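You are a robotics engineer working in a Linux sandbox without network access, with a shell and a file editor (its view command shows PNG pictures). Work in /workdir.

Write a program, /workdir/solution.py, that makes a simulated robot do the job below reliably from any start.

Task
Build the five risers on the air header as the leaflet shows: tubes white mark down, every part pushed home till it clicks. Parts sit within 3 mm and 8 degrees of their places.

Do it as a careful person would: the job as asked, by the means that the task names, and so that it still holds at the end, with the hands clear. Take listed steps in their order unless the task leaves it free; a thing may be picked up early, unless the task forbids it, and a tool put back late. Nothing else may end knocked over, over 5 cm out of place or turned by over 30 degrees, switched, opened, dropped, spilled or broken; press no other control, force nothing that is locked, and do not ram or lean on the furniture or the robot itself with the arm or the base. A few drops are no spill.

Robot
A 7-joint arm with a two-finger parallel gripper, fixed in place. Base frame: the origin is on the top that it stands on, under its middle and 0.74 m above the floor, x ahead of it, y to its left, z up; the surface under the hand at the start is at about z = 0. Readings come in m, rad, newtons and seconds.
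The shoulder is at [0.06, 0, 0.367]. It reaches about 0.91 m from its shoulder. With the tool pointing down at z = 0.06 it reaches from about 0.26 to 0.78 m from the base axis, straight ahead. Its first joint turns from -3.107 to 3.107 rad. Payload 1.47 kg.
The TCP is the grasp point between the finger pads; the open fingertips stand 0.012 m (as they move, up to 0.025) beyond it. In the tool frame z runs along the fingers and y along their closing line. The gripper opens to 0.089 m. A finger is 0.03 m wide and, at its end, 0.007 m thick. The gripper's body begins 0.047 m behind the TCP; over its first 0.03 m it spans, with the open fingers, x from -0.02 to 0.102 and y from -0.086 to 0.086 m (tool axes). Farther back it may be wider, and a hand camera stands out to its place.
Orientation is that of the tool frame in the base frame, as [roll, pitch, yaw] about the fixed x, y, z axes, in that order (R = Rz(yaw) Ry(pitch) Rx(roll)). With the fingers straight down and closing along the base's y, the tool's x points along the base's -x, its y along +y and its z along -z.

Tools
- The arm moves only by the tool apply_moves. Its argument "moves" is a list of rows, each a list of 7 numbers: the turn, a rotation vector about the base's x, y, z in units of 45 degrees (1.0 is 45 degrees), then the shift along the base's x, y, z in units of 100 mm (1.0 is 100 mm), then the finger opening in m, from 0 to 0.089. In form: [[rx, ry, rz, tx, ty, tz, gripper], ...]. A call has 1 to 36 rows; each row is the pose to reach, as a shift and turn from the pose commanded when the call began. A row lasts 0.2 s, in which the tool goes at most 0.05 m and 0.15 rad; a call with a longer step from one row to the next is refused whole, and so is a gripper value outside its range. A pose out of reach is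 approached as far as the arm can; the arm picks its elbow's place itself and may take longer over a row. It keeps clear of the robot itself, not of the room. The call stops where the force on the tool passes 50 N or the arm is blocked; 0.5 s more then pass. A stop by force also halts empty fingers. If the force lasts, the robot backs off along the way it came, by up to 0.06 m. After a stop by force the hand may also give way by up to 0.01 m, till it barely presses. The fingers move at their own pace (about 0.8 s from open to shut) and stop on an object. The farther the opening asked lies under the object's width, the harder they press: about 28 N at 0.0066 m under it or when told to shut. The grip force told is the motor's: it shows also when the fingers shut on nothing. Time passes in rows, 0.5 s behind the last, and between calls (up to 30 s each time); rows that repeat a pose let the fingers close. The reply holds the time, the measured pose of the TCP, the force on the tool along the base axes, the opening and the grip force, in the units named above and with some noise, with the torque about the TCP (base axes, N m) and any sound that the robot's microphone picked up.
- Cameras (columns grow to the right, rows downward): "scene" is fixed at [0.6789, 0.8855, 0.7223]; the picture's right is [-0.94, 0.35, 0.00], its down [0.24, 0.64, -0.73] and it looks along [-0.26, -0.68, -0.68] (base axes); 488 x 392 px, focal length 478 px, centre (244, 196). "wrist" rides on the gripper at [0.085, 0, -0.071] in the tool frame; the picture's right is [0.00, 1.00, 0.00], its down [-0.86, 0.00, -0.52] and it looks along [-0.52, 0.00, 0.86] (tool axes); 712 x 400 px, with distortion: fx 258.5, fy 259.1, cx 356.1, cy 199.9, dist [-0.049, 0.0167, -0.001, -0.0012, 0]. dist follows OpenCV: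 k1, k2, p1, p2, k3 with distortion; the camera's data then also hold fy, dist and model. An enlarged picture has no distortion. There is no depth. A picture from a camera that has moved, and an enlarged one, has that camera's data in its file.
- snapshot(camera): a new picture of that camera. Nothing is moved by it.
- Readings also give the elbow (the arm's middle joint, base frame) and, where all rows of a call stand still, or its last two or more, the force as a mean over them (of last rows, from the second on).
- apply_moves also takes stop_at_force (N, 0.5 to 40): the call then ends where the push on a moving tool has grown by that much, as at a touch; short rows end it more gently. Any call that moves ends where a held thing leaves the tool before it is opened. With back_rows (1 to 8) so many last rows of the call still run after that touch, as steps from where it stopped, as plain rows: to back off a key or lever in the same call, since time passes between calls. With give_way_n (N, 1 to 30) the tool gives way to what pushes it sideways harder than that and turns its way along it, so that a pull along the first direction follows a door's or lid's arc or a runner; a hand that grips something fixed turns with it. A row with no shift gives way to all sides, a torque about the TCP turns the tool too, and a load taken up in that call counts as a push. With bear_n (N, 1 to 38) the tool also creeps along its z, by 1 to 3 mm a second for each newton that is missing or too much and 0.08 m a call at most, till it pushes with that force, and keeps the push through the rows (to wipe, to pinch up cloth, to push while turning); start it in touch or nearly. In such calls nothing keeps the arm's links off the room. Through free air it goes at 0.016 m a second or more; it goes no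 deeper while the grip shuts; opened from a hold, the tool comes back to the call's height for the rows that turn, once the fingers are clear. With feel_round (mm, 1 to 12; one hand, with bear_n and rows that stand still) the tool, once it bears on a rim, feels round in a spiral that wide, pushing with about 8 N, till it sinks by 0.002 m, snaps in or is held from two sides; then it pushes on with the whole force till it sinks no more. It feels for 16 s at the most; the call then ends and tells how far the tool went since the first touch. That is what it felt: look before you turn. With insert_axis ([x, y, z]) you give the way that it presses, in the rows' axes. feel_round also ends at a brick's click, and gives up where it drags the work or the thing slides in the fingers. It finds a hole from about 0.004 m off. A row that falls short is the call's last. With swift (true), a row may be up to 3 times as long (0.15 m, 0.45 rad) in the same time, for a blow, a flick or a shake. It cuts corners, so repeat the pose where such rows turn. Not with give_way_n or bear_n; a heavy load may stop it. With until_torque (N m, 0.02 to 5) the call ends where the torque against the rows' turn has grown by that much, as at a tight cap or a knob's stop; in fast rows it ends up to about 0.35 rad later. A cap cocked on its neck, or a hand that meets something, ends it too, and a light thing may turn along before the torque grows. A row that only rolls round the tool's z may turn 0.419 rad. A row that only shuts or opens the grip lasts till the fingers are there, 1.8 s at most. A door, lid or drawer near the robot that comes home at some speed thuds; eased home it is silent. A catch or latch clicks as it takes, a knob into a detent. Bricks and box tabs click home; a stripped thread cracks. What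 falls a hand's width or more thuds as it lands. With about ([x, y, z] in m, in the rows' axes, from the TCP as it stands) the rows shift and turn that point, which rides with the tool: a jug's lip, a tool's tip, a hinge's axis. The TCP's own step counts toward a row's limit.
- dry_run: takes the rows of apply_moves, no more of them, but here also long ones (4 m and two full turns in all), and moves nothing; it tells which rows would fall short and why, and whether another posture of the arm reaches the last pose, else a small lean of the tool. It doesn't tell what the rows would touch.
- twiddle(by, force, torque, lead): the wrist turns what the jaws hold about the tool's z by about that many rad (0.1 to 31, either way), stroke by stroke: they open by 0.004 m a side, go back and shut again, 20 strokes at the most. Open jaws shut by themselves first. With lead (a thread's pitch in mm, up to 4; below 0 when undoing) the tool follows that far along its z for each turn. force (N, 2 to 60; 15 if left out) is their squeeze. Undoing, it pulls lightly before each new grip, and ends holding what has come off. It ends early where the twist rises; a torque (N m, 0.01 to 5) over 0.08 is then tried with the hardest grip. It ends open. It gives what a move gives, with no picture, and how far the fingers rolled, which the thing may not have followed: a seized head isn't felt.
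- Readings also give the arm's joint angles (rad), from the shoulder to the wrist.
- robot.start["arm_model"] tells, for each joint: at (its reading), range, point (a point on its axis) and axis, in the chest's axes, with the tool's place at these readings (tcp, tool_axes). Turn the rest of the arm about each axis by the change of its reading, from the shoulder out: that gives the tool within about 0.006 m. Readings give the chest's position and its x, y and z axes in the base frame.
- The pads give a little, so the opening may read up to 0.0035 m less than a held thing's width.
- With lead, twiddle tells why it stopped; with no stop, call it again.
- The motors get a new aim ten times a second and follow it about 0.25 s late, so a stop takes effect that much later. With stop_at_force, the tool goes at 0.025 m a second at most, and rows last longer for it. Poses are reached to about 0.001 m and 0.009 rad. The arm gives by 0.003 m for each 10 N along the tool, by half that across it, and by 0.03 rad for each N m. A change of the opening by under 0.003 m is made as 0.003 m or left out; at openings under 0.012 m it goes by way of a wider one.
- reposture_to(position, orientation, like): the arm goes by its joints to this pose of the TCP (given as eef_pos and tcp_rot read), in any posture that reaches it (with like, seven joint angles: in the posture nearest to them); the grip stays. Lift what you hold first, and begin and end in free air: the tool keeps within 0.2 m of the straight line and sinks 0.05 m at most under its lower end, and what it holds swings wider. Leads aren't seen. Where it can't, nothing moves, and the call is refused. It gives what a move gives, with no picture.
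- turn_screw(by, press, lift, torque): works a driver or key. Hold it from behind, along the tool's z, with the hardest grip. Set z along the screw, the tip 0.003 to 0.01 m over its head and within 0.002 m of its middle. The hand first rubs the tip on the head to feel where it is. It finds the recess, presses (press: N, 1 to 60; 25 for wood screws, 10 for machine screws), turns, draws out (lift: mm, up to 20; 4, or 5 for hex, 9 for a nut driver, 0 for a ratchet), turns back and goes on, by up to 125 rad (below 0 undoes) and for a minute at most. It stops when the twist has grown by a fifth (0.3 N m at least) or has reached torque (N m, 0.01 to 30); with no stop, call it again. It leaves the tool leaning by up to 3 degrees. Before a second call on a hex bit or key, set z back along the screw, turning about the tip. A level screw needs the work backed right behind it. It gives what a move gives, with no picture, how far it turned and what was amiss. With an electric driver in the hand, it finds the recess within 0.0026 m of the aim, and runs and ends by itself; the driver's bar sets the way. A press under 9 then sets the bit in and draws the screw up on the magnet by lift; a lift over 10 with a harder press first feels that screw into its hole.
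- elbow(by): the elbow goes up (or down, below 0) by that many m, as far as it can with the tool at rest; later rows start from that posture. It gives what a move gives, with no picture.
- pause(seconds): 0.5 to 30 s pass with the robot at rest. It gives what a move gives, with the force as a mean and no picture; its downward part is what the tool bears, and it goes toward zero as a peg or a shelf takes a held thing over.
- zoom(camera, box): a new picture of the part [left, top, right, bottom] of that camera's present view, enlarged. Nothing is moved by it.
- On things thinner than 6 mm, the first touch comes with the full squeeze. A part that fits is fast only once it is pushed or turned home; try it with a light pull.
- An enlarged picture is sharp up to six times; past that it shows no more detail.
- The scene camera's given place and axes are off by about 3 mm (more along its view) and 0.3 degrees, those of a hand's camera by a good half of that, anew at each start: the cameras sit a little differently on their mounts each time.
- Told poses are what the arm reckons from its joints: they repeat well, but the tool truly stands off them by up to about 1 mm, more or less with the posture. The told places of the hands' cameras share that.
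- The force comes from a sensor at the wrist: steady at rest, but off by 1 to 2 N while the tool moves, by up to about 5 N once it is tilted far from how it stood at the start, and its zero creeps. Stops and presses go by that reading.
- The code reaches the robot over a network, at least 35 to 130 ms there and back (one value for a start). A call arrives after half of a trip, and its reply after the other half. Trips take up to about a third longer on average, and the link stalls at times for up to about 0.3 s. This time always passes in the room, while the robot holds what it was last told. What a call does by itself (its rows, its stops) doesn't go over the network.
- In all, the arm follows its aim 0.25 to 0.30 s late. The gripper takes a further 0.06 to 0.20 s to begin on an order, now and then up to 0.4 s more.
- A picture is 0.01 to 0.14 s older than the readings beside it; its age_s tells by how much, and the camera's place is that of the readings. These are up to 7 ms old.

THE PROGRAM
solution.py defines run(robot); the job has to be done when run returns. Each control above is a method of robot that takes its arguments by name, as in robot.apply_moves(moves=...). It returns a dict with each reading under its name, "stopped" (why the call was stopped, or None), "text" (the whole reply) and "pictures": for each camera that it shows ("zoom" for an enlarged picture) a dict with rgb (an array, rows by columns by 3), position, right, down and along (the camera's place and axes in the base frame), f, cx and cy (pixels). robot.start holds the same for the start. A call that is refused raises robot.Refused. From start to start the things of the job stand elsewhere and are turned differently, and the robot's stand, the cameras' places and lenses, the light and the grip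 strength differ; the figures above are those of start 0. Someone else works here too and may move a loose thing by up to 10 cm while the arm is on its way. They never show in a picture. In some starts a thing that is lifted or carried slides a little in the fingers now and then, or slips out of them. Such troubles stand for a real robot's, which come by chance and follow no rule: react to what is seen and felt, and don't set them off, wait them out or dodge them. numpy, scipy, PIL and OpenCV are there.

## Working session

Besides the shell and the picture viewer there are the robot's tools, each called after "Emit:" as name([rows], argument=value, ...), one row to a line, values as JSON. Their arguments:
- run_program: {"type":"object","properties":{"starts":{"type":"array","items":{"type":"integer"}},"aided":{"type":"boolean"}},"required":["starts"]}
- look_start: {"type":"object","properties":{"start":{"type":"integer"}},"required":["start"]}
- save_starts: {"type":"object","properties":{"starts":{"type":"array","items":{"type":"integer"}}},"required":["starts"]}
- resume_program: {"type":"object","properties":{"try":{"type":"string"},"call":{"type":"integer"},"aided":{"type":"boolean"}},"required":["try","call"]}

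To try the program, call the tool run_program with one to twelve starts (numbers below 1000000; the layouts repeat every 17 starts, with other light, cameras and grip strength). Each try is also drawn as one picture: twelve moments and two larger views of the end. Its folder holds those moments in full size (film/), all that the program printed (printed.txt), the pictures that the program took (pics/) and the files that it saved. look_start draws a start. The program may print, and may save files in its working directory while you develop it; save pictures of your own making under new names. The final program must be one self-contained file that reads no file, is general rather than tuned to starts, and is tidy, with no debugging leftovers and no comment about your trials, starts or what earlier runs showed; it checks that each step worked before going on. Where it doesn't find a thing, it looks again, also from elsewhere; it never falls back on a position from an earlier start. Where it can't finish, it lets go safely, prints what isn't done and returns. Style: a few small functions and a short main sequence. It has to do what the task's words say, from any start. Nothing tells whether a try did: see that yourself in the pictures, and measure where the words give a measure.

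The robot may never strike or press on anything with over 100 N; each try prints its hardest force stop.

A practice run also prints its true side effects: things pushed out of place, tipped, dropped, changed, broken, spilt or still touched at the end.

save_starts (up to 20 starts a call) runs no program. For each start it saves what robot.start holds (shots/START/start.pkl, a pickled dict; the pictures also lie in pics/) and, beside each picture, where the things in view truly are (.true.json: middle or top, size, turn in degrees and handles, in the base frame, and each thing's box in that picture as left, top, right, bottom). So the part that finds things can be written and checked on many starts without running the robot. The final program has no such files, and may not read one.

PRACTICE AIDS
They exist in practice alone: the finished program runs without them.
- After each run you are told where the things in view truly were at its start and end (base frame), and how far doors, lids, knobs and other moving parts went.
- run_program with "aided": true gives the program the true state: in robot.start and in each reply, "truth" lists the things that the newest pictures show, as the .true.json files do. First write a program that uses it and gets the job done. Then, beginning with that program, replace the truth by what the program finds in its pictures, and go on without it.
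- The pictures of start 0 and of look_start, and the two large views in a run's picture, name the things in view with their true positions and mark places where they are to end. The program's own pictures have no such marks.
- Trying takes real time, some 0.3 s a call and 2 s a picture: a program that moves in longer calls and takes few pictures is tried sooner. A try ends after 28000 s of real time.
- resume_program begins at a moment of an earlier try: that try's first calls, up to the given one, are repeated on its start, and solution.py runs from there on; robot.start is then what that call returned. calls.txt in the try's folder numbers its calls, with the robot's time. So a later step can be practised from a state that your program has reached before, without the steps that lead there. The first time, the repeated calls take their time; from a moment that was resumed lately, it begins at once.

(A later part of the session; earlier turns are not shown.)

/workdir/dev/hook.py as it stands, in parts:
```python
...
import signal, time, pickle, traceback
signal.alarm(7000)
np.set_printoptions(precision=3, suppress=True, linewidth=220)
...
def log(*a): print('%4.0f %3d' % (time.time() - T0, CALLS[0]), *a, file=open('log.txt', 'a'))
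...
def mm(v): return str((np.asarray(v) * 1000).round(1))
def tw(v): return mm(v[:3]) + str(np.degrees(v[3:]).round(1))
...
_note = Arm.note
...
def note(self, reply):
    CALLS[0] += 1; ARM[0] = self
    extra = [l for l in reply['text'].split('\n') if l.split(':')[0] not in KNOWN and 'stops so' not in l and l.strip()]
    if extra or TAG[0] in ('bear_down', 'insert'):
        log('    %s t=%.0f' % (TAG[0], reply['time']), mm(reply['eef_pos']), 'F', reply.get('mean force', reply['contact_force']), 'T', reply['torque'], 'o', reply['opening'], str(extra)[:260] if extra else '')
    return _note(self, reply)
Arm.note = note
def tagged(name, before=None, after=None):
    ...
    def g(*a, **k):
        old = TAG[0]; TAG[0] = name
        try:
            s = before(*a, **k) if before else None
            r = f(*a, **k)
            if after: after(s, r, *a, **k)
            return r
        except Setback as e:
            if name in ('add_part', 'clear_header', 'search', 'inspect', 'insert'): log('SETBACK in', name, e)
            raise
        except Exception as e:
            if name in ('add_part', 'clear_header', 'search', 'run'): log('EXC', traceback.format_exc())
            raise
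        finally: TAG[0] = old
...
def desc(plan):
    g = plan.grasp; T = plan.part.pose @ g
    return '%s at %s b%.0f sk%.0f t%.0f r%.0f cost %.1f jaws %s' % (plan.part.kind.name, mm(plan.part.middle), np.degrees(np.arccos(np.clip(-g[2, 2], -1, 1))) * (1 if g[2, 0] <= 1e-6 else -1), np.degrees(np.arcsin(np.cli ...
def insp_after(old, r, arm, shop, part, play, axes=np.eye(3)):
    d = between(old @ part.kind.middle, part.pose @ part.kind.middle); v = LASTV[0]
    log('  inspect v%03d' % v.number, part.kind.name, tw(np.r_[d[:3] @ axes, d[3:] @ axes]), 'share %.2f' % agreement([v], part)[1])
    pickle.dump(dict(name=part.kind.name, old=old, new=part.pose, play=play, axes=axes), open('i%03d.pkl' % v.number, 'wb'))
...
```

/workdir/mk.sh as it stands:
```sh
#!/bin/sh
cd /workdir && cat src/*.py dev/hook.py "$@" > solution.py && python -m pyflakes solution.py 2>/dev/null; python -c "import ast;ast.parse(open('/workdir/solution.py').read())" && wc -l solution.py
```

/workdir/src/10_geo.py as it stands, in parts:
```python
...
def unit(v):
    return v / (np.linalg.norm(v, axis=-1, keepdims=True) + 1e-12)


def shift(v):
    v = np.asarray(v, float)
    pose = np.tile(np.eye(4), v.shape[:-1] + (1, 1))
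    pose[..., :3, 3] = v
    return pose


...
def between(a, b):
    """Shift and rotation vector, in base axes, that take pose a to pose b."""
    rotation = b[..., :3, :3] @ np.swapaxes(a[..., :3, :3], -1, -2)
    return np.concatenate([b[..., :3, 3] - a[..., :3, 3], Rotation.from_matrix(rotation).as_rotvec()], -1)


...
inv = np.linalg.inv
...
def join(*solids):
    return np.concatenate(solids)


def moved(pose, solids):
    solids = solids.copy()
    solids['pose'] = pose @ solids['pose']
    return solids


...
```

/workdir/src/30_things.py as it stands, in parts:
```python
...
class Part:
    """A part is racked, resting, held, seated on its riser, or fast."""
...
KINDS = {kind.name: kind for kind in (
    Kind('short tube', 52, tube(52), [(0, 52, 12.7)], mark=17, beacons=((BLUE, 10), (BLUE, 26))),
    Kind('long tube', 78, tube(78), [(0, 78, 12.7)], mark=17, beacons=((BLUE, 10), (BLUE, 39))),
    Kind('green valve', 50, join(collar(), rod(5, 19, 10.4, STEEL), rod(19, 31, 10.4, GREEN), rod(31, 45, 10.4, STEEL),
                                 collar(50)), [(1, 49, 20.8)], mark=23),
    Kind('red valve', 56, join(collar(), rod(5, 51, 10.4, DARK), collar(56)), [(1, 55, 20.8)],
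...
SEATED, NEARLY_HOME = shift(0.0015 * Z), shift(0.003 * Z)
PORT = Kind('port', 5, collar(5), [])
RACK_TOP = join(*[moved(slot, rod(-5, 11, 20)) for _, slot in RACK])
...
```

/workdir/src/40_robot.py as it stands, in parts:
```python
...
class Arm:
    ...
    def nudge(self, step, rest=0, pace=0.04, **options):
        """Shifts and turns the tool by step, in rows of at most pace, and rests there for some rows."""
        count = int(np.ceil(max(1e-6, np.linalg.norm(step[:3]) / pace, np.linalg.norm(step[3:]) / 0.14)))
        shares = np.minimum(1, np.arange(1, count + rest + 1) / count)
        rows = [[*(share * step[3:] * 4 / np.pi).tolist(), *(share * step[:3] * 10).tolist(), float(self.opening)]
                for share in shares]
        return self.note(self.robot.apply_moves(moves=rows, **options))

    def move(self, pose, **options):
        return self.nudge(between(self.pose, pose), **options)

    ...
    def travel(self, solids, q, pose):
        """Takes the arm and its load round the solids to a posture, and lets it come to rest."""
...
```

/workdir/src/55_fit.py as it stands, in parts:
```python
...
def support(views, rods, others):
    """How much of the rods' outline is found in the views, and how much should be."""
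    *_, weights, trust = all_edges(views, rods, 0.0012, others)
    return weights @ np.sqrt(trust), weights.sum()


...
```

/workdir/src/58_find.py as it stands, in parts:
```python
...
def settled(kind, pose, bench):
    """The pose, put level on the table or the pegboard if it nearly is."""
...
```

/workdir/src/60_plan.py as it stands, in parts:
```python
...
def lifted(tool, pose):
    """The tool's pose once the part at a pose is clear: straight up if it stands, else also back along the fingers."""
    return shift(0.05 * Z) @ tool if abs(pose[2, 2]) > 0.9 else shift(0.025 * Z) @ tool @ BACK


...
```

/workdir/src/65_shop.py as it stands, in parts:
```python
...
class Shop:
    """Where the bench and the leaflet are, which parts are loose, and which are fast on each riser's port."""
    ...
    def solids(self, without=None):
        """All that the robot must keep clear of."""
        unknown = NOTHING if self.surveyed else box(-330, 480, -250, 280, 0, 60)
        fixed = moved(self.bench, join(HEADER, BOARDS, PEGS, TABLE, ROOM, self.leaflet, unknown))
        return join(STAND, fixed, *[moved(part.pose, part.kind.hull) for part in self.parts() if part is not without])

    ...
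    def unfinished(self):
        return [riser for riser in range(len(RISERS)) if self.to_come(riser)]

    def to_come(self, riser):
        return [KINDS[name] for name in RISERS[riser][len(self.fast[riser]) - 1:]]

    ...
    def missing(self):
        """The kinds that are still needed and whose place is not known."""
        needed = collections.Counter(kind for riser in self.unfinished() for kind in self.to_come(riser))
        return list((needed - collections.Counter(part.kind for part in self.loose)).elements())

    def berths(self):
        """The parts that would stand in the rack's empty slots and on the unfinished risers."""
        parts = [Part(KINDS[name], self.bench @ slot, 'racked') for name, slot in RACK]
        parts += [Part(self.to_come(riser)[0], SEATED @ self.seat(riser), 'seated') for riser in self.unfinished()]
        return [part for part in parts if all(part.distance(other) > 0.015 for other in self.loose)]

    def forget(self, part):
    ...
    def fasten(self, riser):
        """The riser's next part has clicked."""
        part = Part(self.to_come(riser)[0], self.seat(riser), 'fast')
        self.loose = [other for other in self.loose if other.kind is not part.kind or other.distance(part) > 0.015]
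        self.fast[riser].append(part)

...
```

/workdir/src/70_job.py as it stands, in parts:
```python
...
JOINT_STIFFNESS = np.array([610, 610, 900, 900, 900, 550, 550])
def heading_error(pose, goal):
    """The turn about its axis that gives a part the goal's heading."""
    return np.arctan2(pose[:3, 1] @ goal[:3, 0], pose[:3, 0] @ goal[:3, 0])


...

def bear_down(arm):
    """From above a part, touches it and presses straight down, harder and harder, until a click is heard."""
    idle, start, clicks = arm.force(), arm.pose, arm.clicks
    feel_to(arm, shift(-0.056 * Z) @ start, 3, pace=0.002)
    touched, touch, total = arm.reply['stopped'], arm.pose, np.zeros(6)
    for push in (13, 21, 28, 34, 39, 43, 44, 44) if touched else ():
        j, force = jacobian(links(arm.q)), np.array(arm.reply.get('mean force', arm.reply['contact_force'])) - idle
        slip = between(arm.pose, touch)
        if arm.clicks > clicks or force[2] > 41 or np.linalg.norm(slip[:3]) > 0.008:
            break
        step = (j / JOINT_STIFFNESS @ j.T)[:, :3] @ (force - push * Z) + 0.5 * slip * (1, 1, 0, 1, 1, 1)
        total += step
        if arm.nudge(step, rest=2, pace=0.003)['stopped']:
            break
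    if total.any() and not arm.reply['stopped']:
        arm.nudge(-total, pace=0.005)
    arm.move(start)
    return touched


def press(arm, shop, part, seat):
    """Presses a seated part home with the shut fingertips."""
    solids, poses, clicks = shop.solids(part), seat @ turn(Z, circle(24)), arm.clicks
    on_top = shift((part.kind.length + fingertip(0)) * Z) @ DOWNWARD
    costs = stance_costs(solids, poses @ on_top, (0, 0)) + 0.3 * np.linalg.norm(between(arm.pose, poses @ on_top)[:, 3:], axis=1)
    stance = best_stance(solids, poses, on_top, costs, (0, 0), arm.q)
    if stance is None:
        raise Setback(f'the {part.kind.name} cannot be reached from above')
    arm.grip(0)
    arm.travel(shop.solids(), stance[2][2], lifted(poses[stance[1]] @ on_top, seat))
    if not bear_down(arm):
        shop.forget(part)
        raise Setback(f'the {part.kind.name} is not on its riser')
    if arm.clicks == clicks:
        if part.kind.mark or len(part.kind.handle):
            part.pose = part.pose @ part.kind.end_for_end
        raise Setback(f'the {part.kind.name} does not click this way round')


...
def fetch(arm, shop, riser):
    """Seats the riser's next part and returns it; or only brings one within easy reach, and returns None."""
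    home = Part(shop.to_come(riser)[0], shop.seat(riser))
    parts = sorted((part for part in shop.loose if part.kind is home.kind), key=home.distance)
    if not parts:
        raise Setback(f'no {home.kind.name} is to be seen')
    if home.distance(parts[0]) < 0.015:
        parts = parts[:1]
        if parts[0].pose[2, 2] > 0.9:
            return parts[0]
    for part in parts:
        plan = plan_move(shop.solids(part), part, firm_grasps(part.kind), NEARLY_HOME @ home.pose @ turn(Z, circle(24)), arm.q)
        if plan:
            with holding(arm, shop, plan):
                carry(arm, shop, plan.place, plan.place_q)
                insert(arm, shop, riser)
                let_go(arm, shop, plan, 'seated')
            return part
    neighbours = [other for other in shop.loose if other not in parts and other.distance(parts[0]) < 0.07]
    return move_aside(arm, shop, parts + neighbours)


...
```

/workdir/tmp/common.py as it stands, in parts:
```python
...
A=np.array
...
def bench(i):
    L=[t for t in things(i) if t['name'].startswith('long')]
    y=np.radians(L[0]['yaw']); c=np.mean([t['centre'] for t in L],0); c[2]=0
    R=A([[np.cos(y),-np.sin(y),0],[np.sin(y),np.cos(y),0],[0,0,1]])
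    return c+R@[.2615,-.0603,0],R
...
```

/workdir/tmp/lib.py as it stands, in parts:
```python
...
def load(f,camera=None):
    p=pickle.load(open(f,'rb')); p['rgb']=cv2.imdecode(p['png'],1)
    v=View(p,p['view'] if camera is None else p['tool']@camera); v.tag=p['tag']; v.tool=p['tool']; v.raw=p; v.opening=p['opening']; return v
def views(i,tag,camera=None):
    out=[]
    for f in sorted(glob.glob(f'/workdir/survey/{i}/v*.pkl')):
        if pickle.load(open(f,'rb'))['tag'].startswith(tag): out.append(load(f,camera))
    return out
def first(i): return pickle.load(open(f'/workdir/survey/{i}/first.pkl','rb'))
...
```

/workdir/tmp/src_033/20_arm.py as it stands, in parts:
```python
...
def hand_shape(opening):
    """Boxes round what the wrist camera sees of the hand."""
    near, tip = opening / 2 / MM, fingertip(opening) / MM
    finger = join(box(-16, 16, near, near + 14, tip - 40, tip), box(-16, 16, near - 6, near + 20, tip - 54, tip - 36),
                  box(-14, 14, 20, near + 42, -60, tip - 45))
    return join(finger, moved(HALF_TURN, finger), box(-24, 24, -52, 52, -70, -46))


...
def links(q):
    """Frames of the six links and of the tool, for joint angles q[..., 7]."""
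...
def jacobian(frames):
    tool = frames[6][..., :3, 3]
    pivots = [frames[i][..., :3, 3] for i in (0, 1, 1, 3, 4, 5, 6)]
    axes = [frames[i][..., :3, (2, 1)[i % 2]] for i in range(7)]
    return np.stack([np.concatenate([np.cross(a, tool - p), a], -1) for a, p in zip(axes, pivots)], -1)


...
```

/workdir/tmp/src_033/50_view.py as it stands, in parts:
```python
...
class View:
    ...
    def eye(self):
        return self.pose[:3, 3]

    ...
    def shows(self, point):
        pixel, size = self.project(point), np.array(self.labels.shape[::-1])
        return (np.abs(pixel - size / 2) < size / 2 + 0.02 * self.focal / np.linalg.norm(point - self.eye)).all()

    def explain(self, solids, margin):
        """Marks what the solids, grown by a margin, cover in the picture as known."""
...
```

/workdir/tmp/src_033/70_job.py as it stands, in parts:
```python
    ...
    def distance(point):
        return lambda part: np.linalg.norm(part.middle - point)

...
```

```bash
cd /workdir; export OMP_NUM_THREADS=1 OPENBLAS_NUM_THREADS=1; python - <<'E'
p='src/65_shop.py'; s=open(p).read()
s=s.replace('''        parts += [Part(self.to_come(riser)[0], SEATED @ self.seat(riser), 'seated') for riser in self.unfinished()]
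        return [part for part in parts if all(part.distance(other) > 0.015 for other in self.loose)]
''','''        for riser in self.unfinished():
            kind, seat = self.to_come(riser)[0], self.seat(riser)
            parts += [Part(kind, SEATED @ seat, 'seated'), Part(kind, shift(kind.sink * Z) @ seat)]
        return [part for part in parts if all(part.distance(other) > 0.02 for other in self.loose)]
''')
s=s.replace("other.distance(part) > 0.015]","other.distance(part) > 0.02]")
open(p,'w').write(s)
p='src/70_job.py'; s=open(p).read()
s=s.replace('''    if home.distance(parts[0]) < 0.015:
        parts = parts[:1]
        if parts[0].pose[2, 2] > 0.9:
''','''    if home.distance(parts[0]) < 0.02:
        parts = parts[:1]
        if parts[0].state == 'seated' and parts[0].pose[2, 2] > 0.9:
''')
s=s.replace('''        if part.kind.mark or len(part.kind.handle):
            part.pose = part.pose @ part.kind.end_for_end
        raise''','''        either_way = part.kind.mark or len(part.kind.handle)
        part.pose, part.state = part.pose @ part.kind.end_for_end if either_way else part.pose, 'resting'
        raise''')
a=s.index("def bear_down("); b=s.index("def press(")
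s=s[:a]+'''def bear_down(arm, idle, clicks):
    """From a touch, presses straight down, harder and harder, until a click is heard; then eases off."""
    touch, total = arm.pose, np.zeros(6)
    for push in (13, 21, 28, 34, 39, 43, 44, 44):
        j, force = jacobian(links(arm.q)), np.array(arm.reply.get('mean force', arm.reply['contact_force'])) - idle
        slip = between(arm.pose, touch)
        if arm.clicks > clicks or force[2] > 41 or np.linalg.norm(slip[:3]) > 0.008:
            break
        step = (j / JOINT_STIFFNESS @ j.T)[:, :3] @ (force - push * Z) + 0.5 * slip * (1, 1, 0, 1, 1, 1)
        total += step
        if arm.nudge(step, rest=2, pace=0.003)['stopped']:
            return
    arm.nudge(-total, pace=0.005)


'''+s[b:]
s=s.replace('''    arm.travel(shop.solids(), stance[2][2], lifted(poses[stance[1]] @ on_top, seat))
    if not bear_down(arm):
''','''    tool = poses[stance[1]] @ on_top
    arm.travel(shop.solids(), stance[2][2], lifted(tool, seat))
    idle = arm.force()
    touched = arm.move(shift(-0.006 * Z) @ tool, stop_at_force=3, pace=0.002)['stopped']
    if touched:
        bear_down(arm, idle, clicks)
    arm.move(lifted(tool, seat))
    if not touched:
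''')
open(p,'w').write(s)

p='dev/hook.py'; s=open(p).read()
a=s.index("def insp_after(")
s=s[:a]+'''_sighting = sighting
def sighting(arm, shop, views, part):
    pose, share = _sighting(arm, shop, views, part)
    axes = arm.pose[:3, :3] if part is arm.load else np.eye(3)
    d = between(part.pose @ part.kind.middle, pose @ part.kind.middle); v = views[0]
    if TAG[0] != 'search':
        log('  look v%03d' % v.number, part.state, part.kind.name, tw(np.r_[d[:3] @ axes, d[3:] @ axes]), 'share %.2f' % share)
        pickle.dump(dict(name=part.kind.name, old=part.pose, new=pose, share=share, state=part.state, held=part is arm.load, bench=shop.bench, leaflet=shop.leaflet,
                         others=[(p.kind.name, p.pose) for p in shop.parts() + [arm.load] if p not in (part, None)]), open('i%03d.pkl' % v.number, 'wb'))
    elif (share < 0.12) == (part in shop.loose) and (share < 0.12 or share > 0.27):
        log('  sight v%03d' % v.number, 'known' if part in shop.loose else 'berth', part.state, part.kind.name, mm(part.middle), 'share %.2f' % share)
    return pose, share
_detect = detect
def detect(views, wanted, bench):
    found = _detect(views, wanted, bench)
    if found: log('  found', '; '.join('%s %s t%.0f' % (p.kind.name, (p.middle * 1000).round().astype(int), np.degrees(np.arccos(np.clip(p.pose[2, 2], -1, 1)))) for p in found))
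    return found
def save(shop, arm): pickle.dump(dict(bench=shop.bench, leaflet=shop.leaflet, camera=arm.camera, q=arm.q, loose=[(p.kind.name, p.pose, p.state) for p in shop.loose], fast=[[(p.kind.name, p.pose) for p in r] for r in shop.fast]), open('s%03d.pkl' % CALLS[0], 'wb'))
tagged('add_part', lambda arm, shop, riser: (save(shop, arm), log('== P%d' % (riser + 1), shop.to_come(riser)[0].name)))
tagged('stand_off', lambda arm, shop, plan: log('  go for', desc(plan)))
tagged('take_hold', None, lambda s, r, arm, shop, plan, tool: log('  held, opening', arm.reply['opening']))
tagged('move_aside', lambda arm, shop, parts: (save(shop, arm), log('  move aside', [p.kind.name for p in parts])))
tagged('search', lambda arm, shop: log('search', [k.name for k in shop.missing()] if shop.surveyed else ''), lambda s, r, arm, shop: shop.missing() and log('  still missing', [k.name for k in shop.missing()]))
tagged('measure_bench', None, lambda s, r, arm, shop: log('bench', mm(shop.bench[:3, 3])))
tagged('face_front', lambda arm, shop, part, seat: log('  twist %.0f' % np.degrees(heading_error(part.pose, seat))), lambda s, r, arm, shop, part, seat: log('  twisted to %.1f' % np.degrees(heading_error(part.pose, seat))))
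AIM = [None]
tagged('aim', None, lambda s, r, *a: AIM.__setitem__(0, (r, CALLS[0])))
tagged('insert', None, lambda s, r, arm, shop, riser: log('  in', 'direct' if CALLS[0] - AIM[0][1] == 2 else 'FELT', mm(between(AIM[0][0], arm.pose)[:3]), 'F', arm.reply['contact_force']))
PEAK = [0]
tagged('bear_down', lambda arm, idle, clicks: (PEAK.__setitem__(0, 0), arm.pose)[1], lambda s, r, arm, idle, clicks: log('  pressed from z', mm(s[2, 3]), 'peak %.0f' % PEAK[0], 'click' if arm.clicks > clicks else 'NO CLICK'))
_cal = calibrate
def calibrate(*a):
    r = _cal(*a); log('cal weight %.0f' % r[2]); return r
tagged('build', None, lambda s, r, arm, shop: (save(shop, arm), log('END', [len(shop.to_come(r)) for r in range(5)], 'sim %.0f' % arm.reply['time'])))
for n in ('survey', 'lay_down', 'let_go', 'carry', 'press', 'run', 'set_down'): tagged(n)
'''
s=s.replace("('add_part', 'clear_header', 'search', 'inspect', 'insert')","('add_part', 'move_aside', 'search', 'survey')").replace("('add_part', 'clear_header', 'search', 'run')","('add_part', 'search', 'survey', 'run')")
s=s.replace("    return _note(self, reply)","    PEAK[0] = max(PEAK[0], reply['contact_force'][2])\n    return _note(self, reply)")
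s=s.replace("if extra or TAG[0] in ('bear_down', 'insert'):","if extra or TAG[0] in ('bear_down', 'insert', 'take_hold', 'let_go', 'lay_down'):")
s=s.replace("signal.alarm(7000)","signal.alarm(4500)")
open(p,'w').write(s)

p='tmp/lib.py'; s=open(p).read()
s=s.replace("v.opening=p['opening']; return v","v.opening=p['opening']; v.explain(moved(v.tool,hand_shape(v.opening)),0); return v")
s+='''
ALL=dict(KINDS,port=PORT)
class FakeArm:
    def __init__(s,pose): s.pose=pose; s.load=None
'''
open(p,'w').write(s)
E
./mk.sh
cat > tmp/t13.py <<'E'
# look_over thresholds
from lib import *
cal=pickle.load(open('tmp/cal.pkl','rb')); PP=pickle.load(open('tmp/parts_old.pkl','rb'))
def job(i):
    B,C=cal[i]; F=first(i); shop=Shop(B,B@inv(F['bench'])@F['leaflet']); shop.surveyed=True
    shop.loose+=[Part(KINDS[k],settled(KINDS[k],p,B)) for k,p in PP[i]]
    R=collections.defaultdict(list); t=time.time()
    for j in range(5):
        V=views(i,'survey%d'%j,C); arm=FakeArm(V[0].tool)
        for part in shop.loose+shop.berths():
            near=[v for v in V if v.shows(part.middle)]
            if near:
                pose,sh=sighting(arm,shop,near,part); known=part in shop.loose
                R[part.state if known else 'berth'].append((round(sh,2),part.kind.name[:5],j))
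                if known and pose[:3,2]@part.pose[:3,2]<0: R['flip'].append((round(sh,2),part.kind.name[:5],j))
                if known and part.state=='resting' and j==4:
                    old=part.pose; part.pose=shift(A([.04,.03,0]))@old; R['fake'].append((round(sighting(arm,shop,near,part)[1],2),part.kind.name[:5],j)); part.pose=old
    f=lambda L:' '.join('%.2f/%s'%a[:2] for a in L)
    return '%d %.0fs racked %s med %.2f | resting %s | berth %s | fake %s | flip %s'%(i,time.time()-t,f(sorted(R['racked'])[:3]),np.median([a[0] for a in R['racked']]),f(sorted(R['resting'])[:3]),f(sorted(R['berth'])[-2:]),' '.join('%.2f'%a[0] for a in sorted(R['fake'])),f(R['flip']))
from multiprocessing import Pool
with Pool(2) as pool:
    for r in pool.imap(job,range(17)): print(r,flush=True)
E
python tmp/t13.py
```

```text
1704 solution.py
0 14s racked 0.25/long  0.25/short 0.40/short med 0.45 | resting 0.25/end c 0.25/red v 0.25/white | berth 0.36/short 0.40/short | fake 0.01 0.02 0.02 0.02 0.02 0.02 0.03 0.03 0.06 0.15 | flip 
1 14s racked 0.25/long  0.25/short 0.38/short med 0.47 | resting 0.25/coupl 0.25/coupl 0.25/gauge | berth 0.38/short 0.39/short | fake 0.01 0.01 0.03 0.03 0.03 0.03 0.04 0.07 0.07 0.07 0.22 | flip multiprocessing.pool.RemoteTraceback: 
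"""
Traceback (most recent call last):
  File "/workdir/tmp/t13.py", line 9, in job
    V=views(i,'survey%d'%j,C); arm=FakeArm(V[0].tool)
                                           ~^^^
IndexError: list index out of range
"""

The above exception was the direct cause of the following exception:

Traceback (most recent call last):
  File "/workdir/tmp/t13.py", line 22, in <module>
    for r in pool.imap(job,range(17)): print(r,flush=True)
             ~~~~~~~~~^^^^^^^^^^^^^^^
IndexError: list index out of range
```

```bash
cd /workdir; export OMP_NUM_THREADS=1 OPENBLAS_NUM_THREADS=1; sed -i "s/V=views(i,'survey%d'%j,C); arm=FakeArm(V\[0\].tool)/V=views(i,'survey%d'%j,C); arm=V and FakeArm(V[0].tool)/; s/R\[part.state if known else 'berth'\].append((round(sh,2)/if abs(sh-.25)>1e-6: R[part.state if known else 'berth'].append((round(sh,2)/; s/sorted(R\['berth'\])\[-2:\]/sorted(R['berth'])[-3:]/" tmp/t13.py; sed -i "s/part.kind.name\[:5\],j))$/part.kind.name[:5]+('^' if part.state=='resting' and not known else ''),j))/" tmp/t13.py; python tmp/t13.py
```

```text
0 14s racked 0.40/short 0.40/short 0.42/long  med 0.46 | resting 0.38/coupl 0.38/dust  0.39/coupl | berth 0.22/long ^ 0.36/short 0.40/short^ | fake 0.01 0.02 0.02 0.02 0.02 0.02 0.03 0.03 0.06 0.15 | flip 
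1 14s racked 0.38/short 0.42/long  0.42/short med 0.48 | resting 0.29/green 0.32/dust  0.37/coupl | berth 0.35/long ^ 0.38/short^ 0.39/short | fake 0.01 0.01 0.03 0.03 0.03 0.03 0.04 0.07 0.07 0.07 0.22 | flip 
2 10s racked 0.39/short 0.48/long  0.49/long  med 0.48 | resting 0.35/gauge 0.37/coupl 0.42/coupl | berth 0.23/short^ 0.40/short 0.42/short^ | fake 0.01 0.02 0.02 0.02 0.03 0.03 0.06 0.13 0.14 0.25 0.25 | flip 
3 12s racked 0.41/long  med 0.41 | resting 0.28/coupl 0.29/gauge 0.34/green | berth 0.38/long ^ 0.38/short 0.40/short^ | fake 0.02 0.02 0.02 0.02 0.02 0.03 0.03 0.04 0.05 0.09 0.25 | flip 
4 13s racked 0.41/short 0.46/long  0.47/short med 0.52 | resting 0.26/white 0.35/gauge 0.36/coupl | berth 0.37/short 0.37/short^ 0.42/long ^ | fake 0.01 0.02 0.02 0.02 0.03 0.03 0.03 0.05 0.07 0.07 | flip 
5 11s racked 0.32/short 0.33/short 0.42/short med 0.46 | resting 0.39/coupl 0.41/coupl 0.41/coupl | berth 0.24/long ^ 0.30/short 0.30/short^ | fake 0.01 0.02 0.02 0.02 0.03 0.04 0.11 0.14 0.14 0.25 | flip 
6 13s racked 0.40/short 0.43/short 0.44/short med 0.50 | resting 0.35/silen 0.36/coupl 0.40/coupl | berth 0.32/long ^ 0.37/short 0.40/short^ | fake 0.02 0.02 0.02 0.03 0.04 0.04 0.06 0.07 0.09 0.25 0.25 | flip 
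7 12s racked 0.35/short 0.35/short 0.38/short med 0.41 | resting 0.25/green 0.33/dust  0.38/coupl | berth 0.34/short 0.37/short^ 0.39/long ^ | fake 0.01 0.02 0.02 0.02 0.03 0.03 0.04 0.07 0.14 0.25 0.25 | flip 
8 12s racked 0.19/short 0.22/short 0.36/short med 0.45 | resting 0.29/coupl 0.34/coupl 0.34/white | berth 0.34/long ^ 0.35/short^ 0.36/short | fake 0.01 0.01 0.02 0.02 0.02 0.02 0.02 0.03 0.08 0.09 0.25 | flip 
9 13s racked 0.39/short 0.39/short 0.42/short med 0.47 | resting 0.37/coupl 0.38/coupl 0.39/coupl | berth 0.22/long ^ 0.25/short 0.34/short^ | fake 0.01 0.01 0.02 0.02 0.03 0.03 0.03 0.03 0.07 0.07 0.09 | flip 
10 12s racked 0.25/short 0.41/long  0.45/long  med 0.41 | resting 0.40/dust  0.41/coupl 0.42/coupl | berth 0.23/long ^ 0.24/long ^ 0.41/short^ | fake 0.02 0.02 0.02 0.02 0.02 0.02 0.02 0.03 0.07 0.07 0.09 | flip 
11 13s racked 0.39/short 0.42/short 0.42/short med 0.44 | resting 0.24/dust  0.24/dust  0.25/dust  | berth 0.38/short 0.39/long ^ 0.39/short^ | fake 0.01 0.02 0.02 0.02 0.02 0.02 0.03 0.05 0.07 0.18 0.25 | flip 
12 13s racked 0.26/short 0.34/short 0.36/long  med 0.43 | resting 0.31/red v 0.35/coupl 0.38/coupl | berth 0.23/long ^ 0.37/short 0.39/short^ | fake 0.01 0.01 0.02 0.02 0.02 0.03 0.03 0.05 0.25 0.25 | flip 
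13 14s racked 0.17/short 0.24/short 0.36/short med 0.51 | resting 0.30/white 0.32/coupl 0.41/coupl | berth 0.32/long ^ 0.35/short 0.37/short^ | fake 0.01 0.02 0.02 0.02 0.03 0.03 0.03 0.07 0.07 0.08 0.25 | flip 
14 14s racked 0.33/long  0.33/short 0.34/short med 0.42 | resting 0.31/coupl 0.31/coupl 0.31/red v | berth 0.25/long ^ 0.31/short 0.41/short^ | fake 0.01 0.01 0.02 0.02 0.02 0.02 0.04 0.07 0.11 0.15 0.31 | flip 
15 13s racked 0.39/short 0.40/long  0.40/short med 0.45 | resting 0.09/dust  0.12/dust  0.15/dust  | berth 0.37/short 0.40/short^ 0.43/long ^ | fake 0.02 0.02 0.02 0.02 0.02 0.03 0.03 0.03 0.06 0.07 0.09 | flip 
16 12s racked 0.22/short 0.26/short 0.40/short med 0.50 | resting 0.39/coupl 0.42/coupl 0.44/red v | berth 0.34/short 0.37/short^ 0.41/long ^ | fake 0.01 0.02 0.02 0.02 0.02 0.03 0.03 0.04 0.04 0.07 0.07 | flip 
```

```bash
cd /workdir; export OMP_NUM_THREADS=1 OPENBLAS_NUM_THREADS=1; cat > tmp/t14.py <<'E'
from lib import *
cal=pickle.load(open('tmp/cal.pkl','rb')); PP=pickle.load(open('tmp/parts_old.pkl','rb'))
def job(i):
    B,C=cal[i]; F=first(i); shop=Shop(B,B@inv(F['bench'])@F['leaflet']); shop.surveyed=True
    R=[]
    for j in range(5):
        V=views(i,'survey%d'%j,C); arm=V and FakeArm(V[0].tool)
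        for part in shop.loose+shop.berths():
            near=[v for v in V if v.shows(part.middle)]
            if near:
                pose,sh=sighting(arm,shop,near,part); known=part in shop.loose
                others=join(moved(shop.bench,RACK_TOP),*[o.rods for o in shop.parts() if o is not part])
                f,e=support(near,moved(pose,part.kind.rods),others)
                R.append((known,sh,f,e,np.degrees(np.arccos(unit(near[0].eye-part.middle)[2]))))
    return R
from multiprocessing import Pool
with Pool(2) as pool: R=A(sum(pool.map(job,range(0,17,2)),[]))
for k in (0,1):
    r=R[R[:,0]==k]; print('known' if k else 'berth',len(r))
    r=r[np.argsort(-r[:,1])]
    print(r[:25,1:].round(2).tolist() if not k else r[::8,1:].round(2).tolist())
E
python tmp/t14.py
```

```text
berth 298
[[0.42, 2.46, 4.22, 12.63], [0.42, 1.92, 3.02, 5.01], [0.41, 2.14, 3.58, 10.33], [0.41, 1.75, 2.74, 3.6], [0.41, 1.96, 3.3, 4.34], [0.4, 1.83, 3.02, 4.29], [0.4, 1.63, 2.58, 4.74], [0.4, 1.81, 3.06, 4.03], [0.39, 1.61, 2.72, 4.58], [0.37, 1.48, 2.69, 5.67], [0.37, 1.6, 3.02, 5.43], [0.37, 1.22, 2.0, 4.33], [0.37, 1.41, 2.57, 5.13], [0.37, 1.19, 2.0, 4.06], [0.36, 1.05, 1.73, 4.48], [0.36, 1.15, 2.03, 3.81], [0.35, 1.25, 2.43, 4.74], [0.34, 1.2, 2.42, 11.91], [0.34, 1.13, 2.27, 5.37], [0.31, 1.07, 2.56, 4.1], [0.28, 9.58, 34.35, 27.66], [0.27, 7.14, 26.19, 27.66], [0.27, 4.25, 15.59, 29.96], [0.25, 7.5, 29.6, 27.66], [0.25, 0.0, 0.0, 41.15]]
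known 150
[[0.65, 16.36, 22.62, 47.12], [0.59, 14.34, 22.21, 45.98], [0.55, 15.18, 25.21, 40.81], [0.52, 18.24, 32.78, 48.59], [0.51, 18.12, 33.74, 46.84], [0.5, 15.18, 28.34, 44.4], [0.49, 17.79, 34.0, 48.11], [0.48, 14.89, 29.34, 48.49], [0.47, 10.8, 21.26, 46.85], [0.46, 9.46, 18.95, 36.31], [0.45, 10.9, 22.72, 53.71], [0.43, 9.69, 20.96, 37.28], [0.42, 12.76, 28.61, 44.97], [0.41, 6.85, 15.36, 38.87], [0.38, 13.19, 33.32, 46.75], [0.34, 3.65, 9.49, 54.61], [0.25, 0.0, 0.0, 53.59], [0.25, 0.0, 0.0, 41.66], [0.25, 0.0, 0.0, 53.13]]
```

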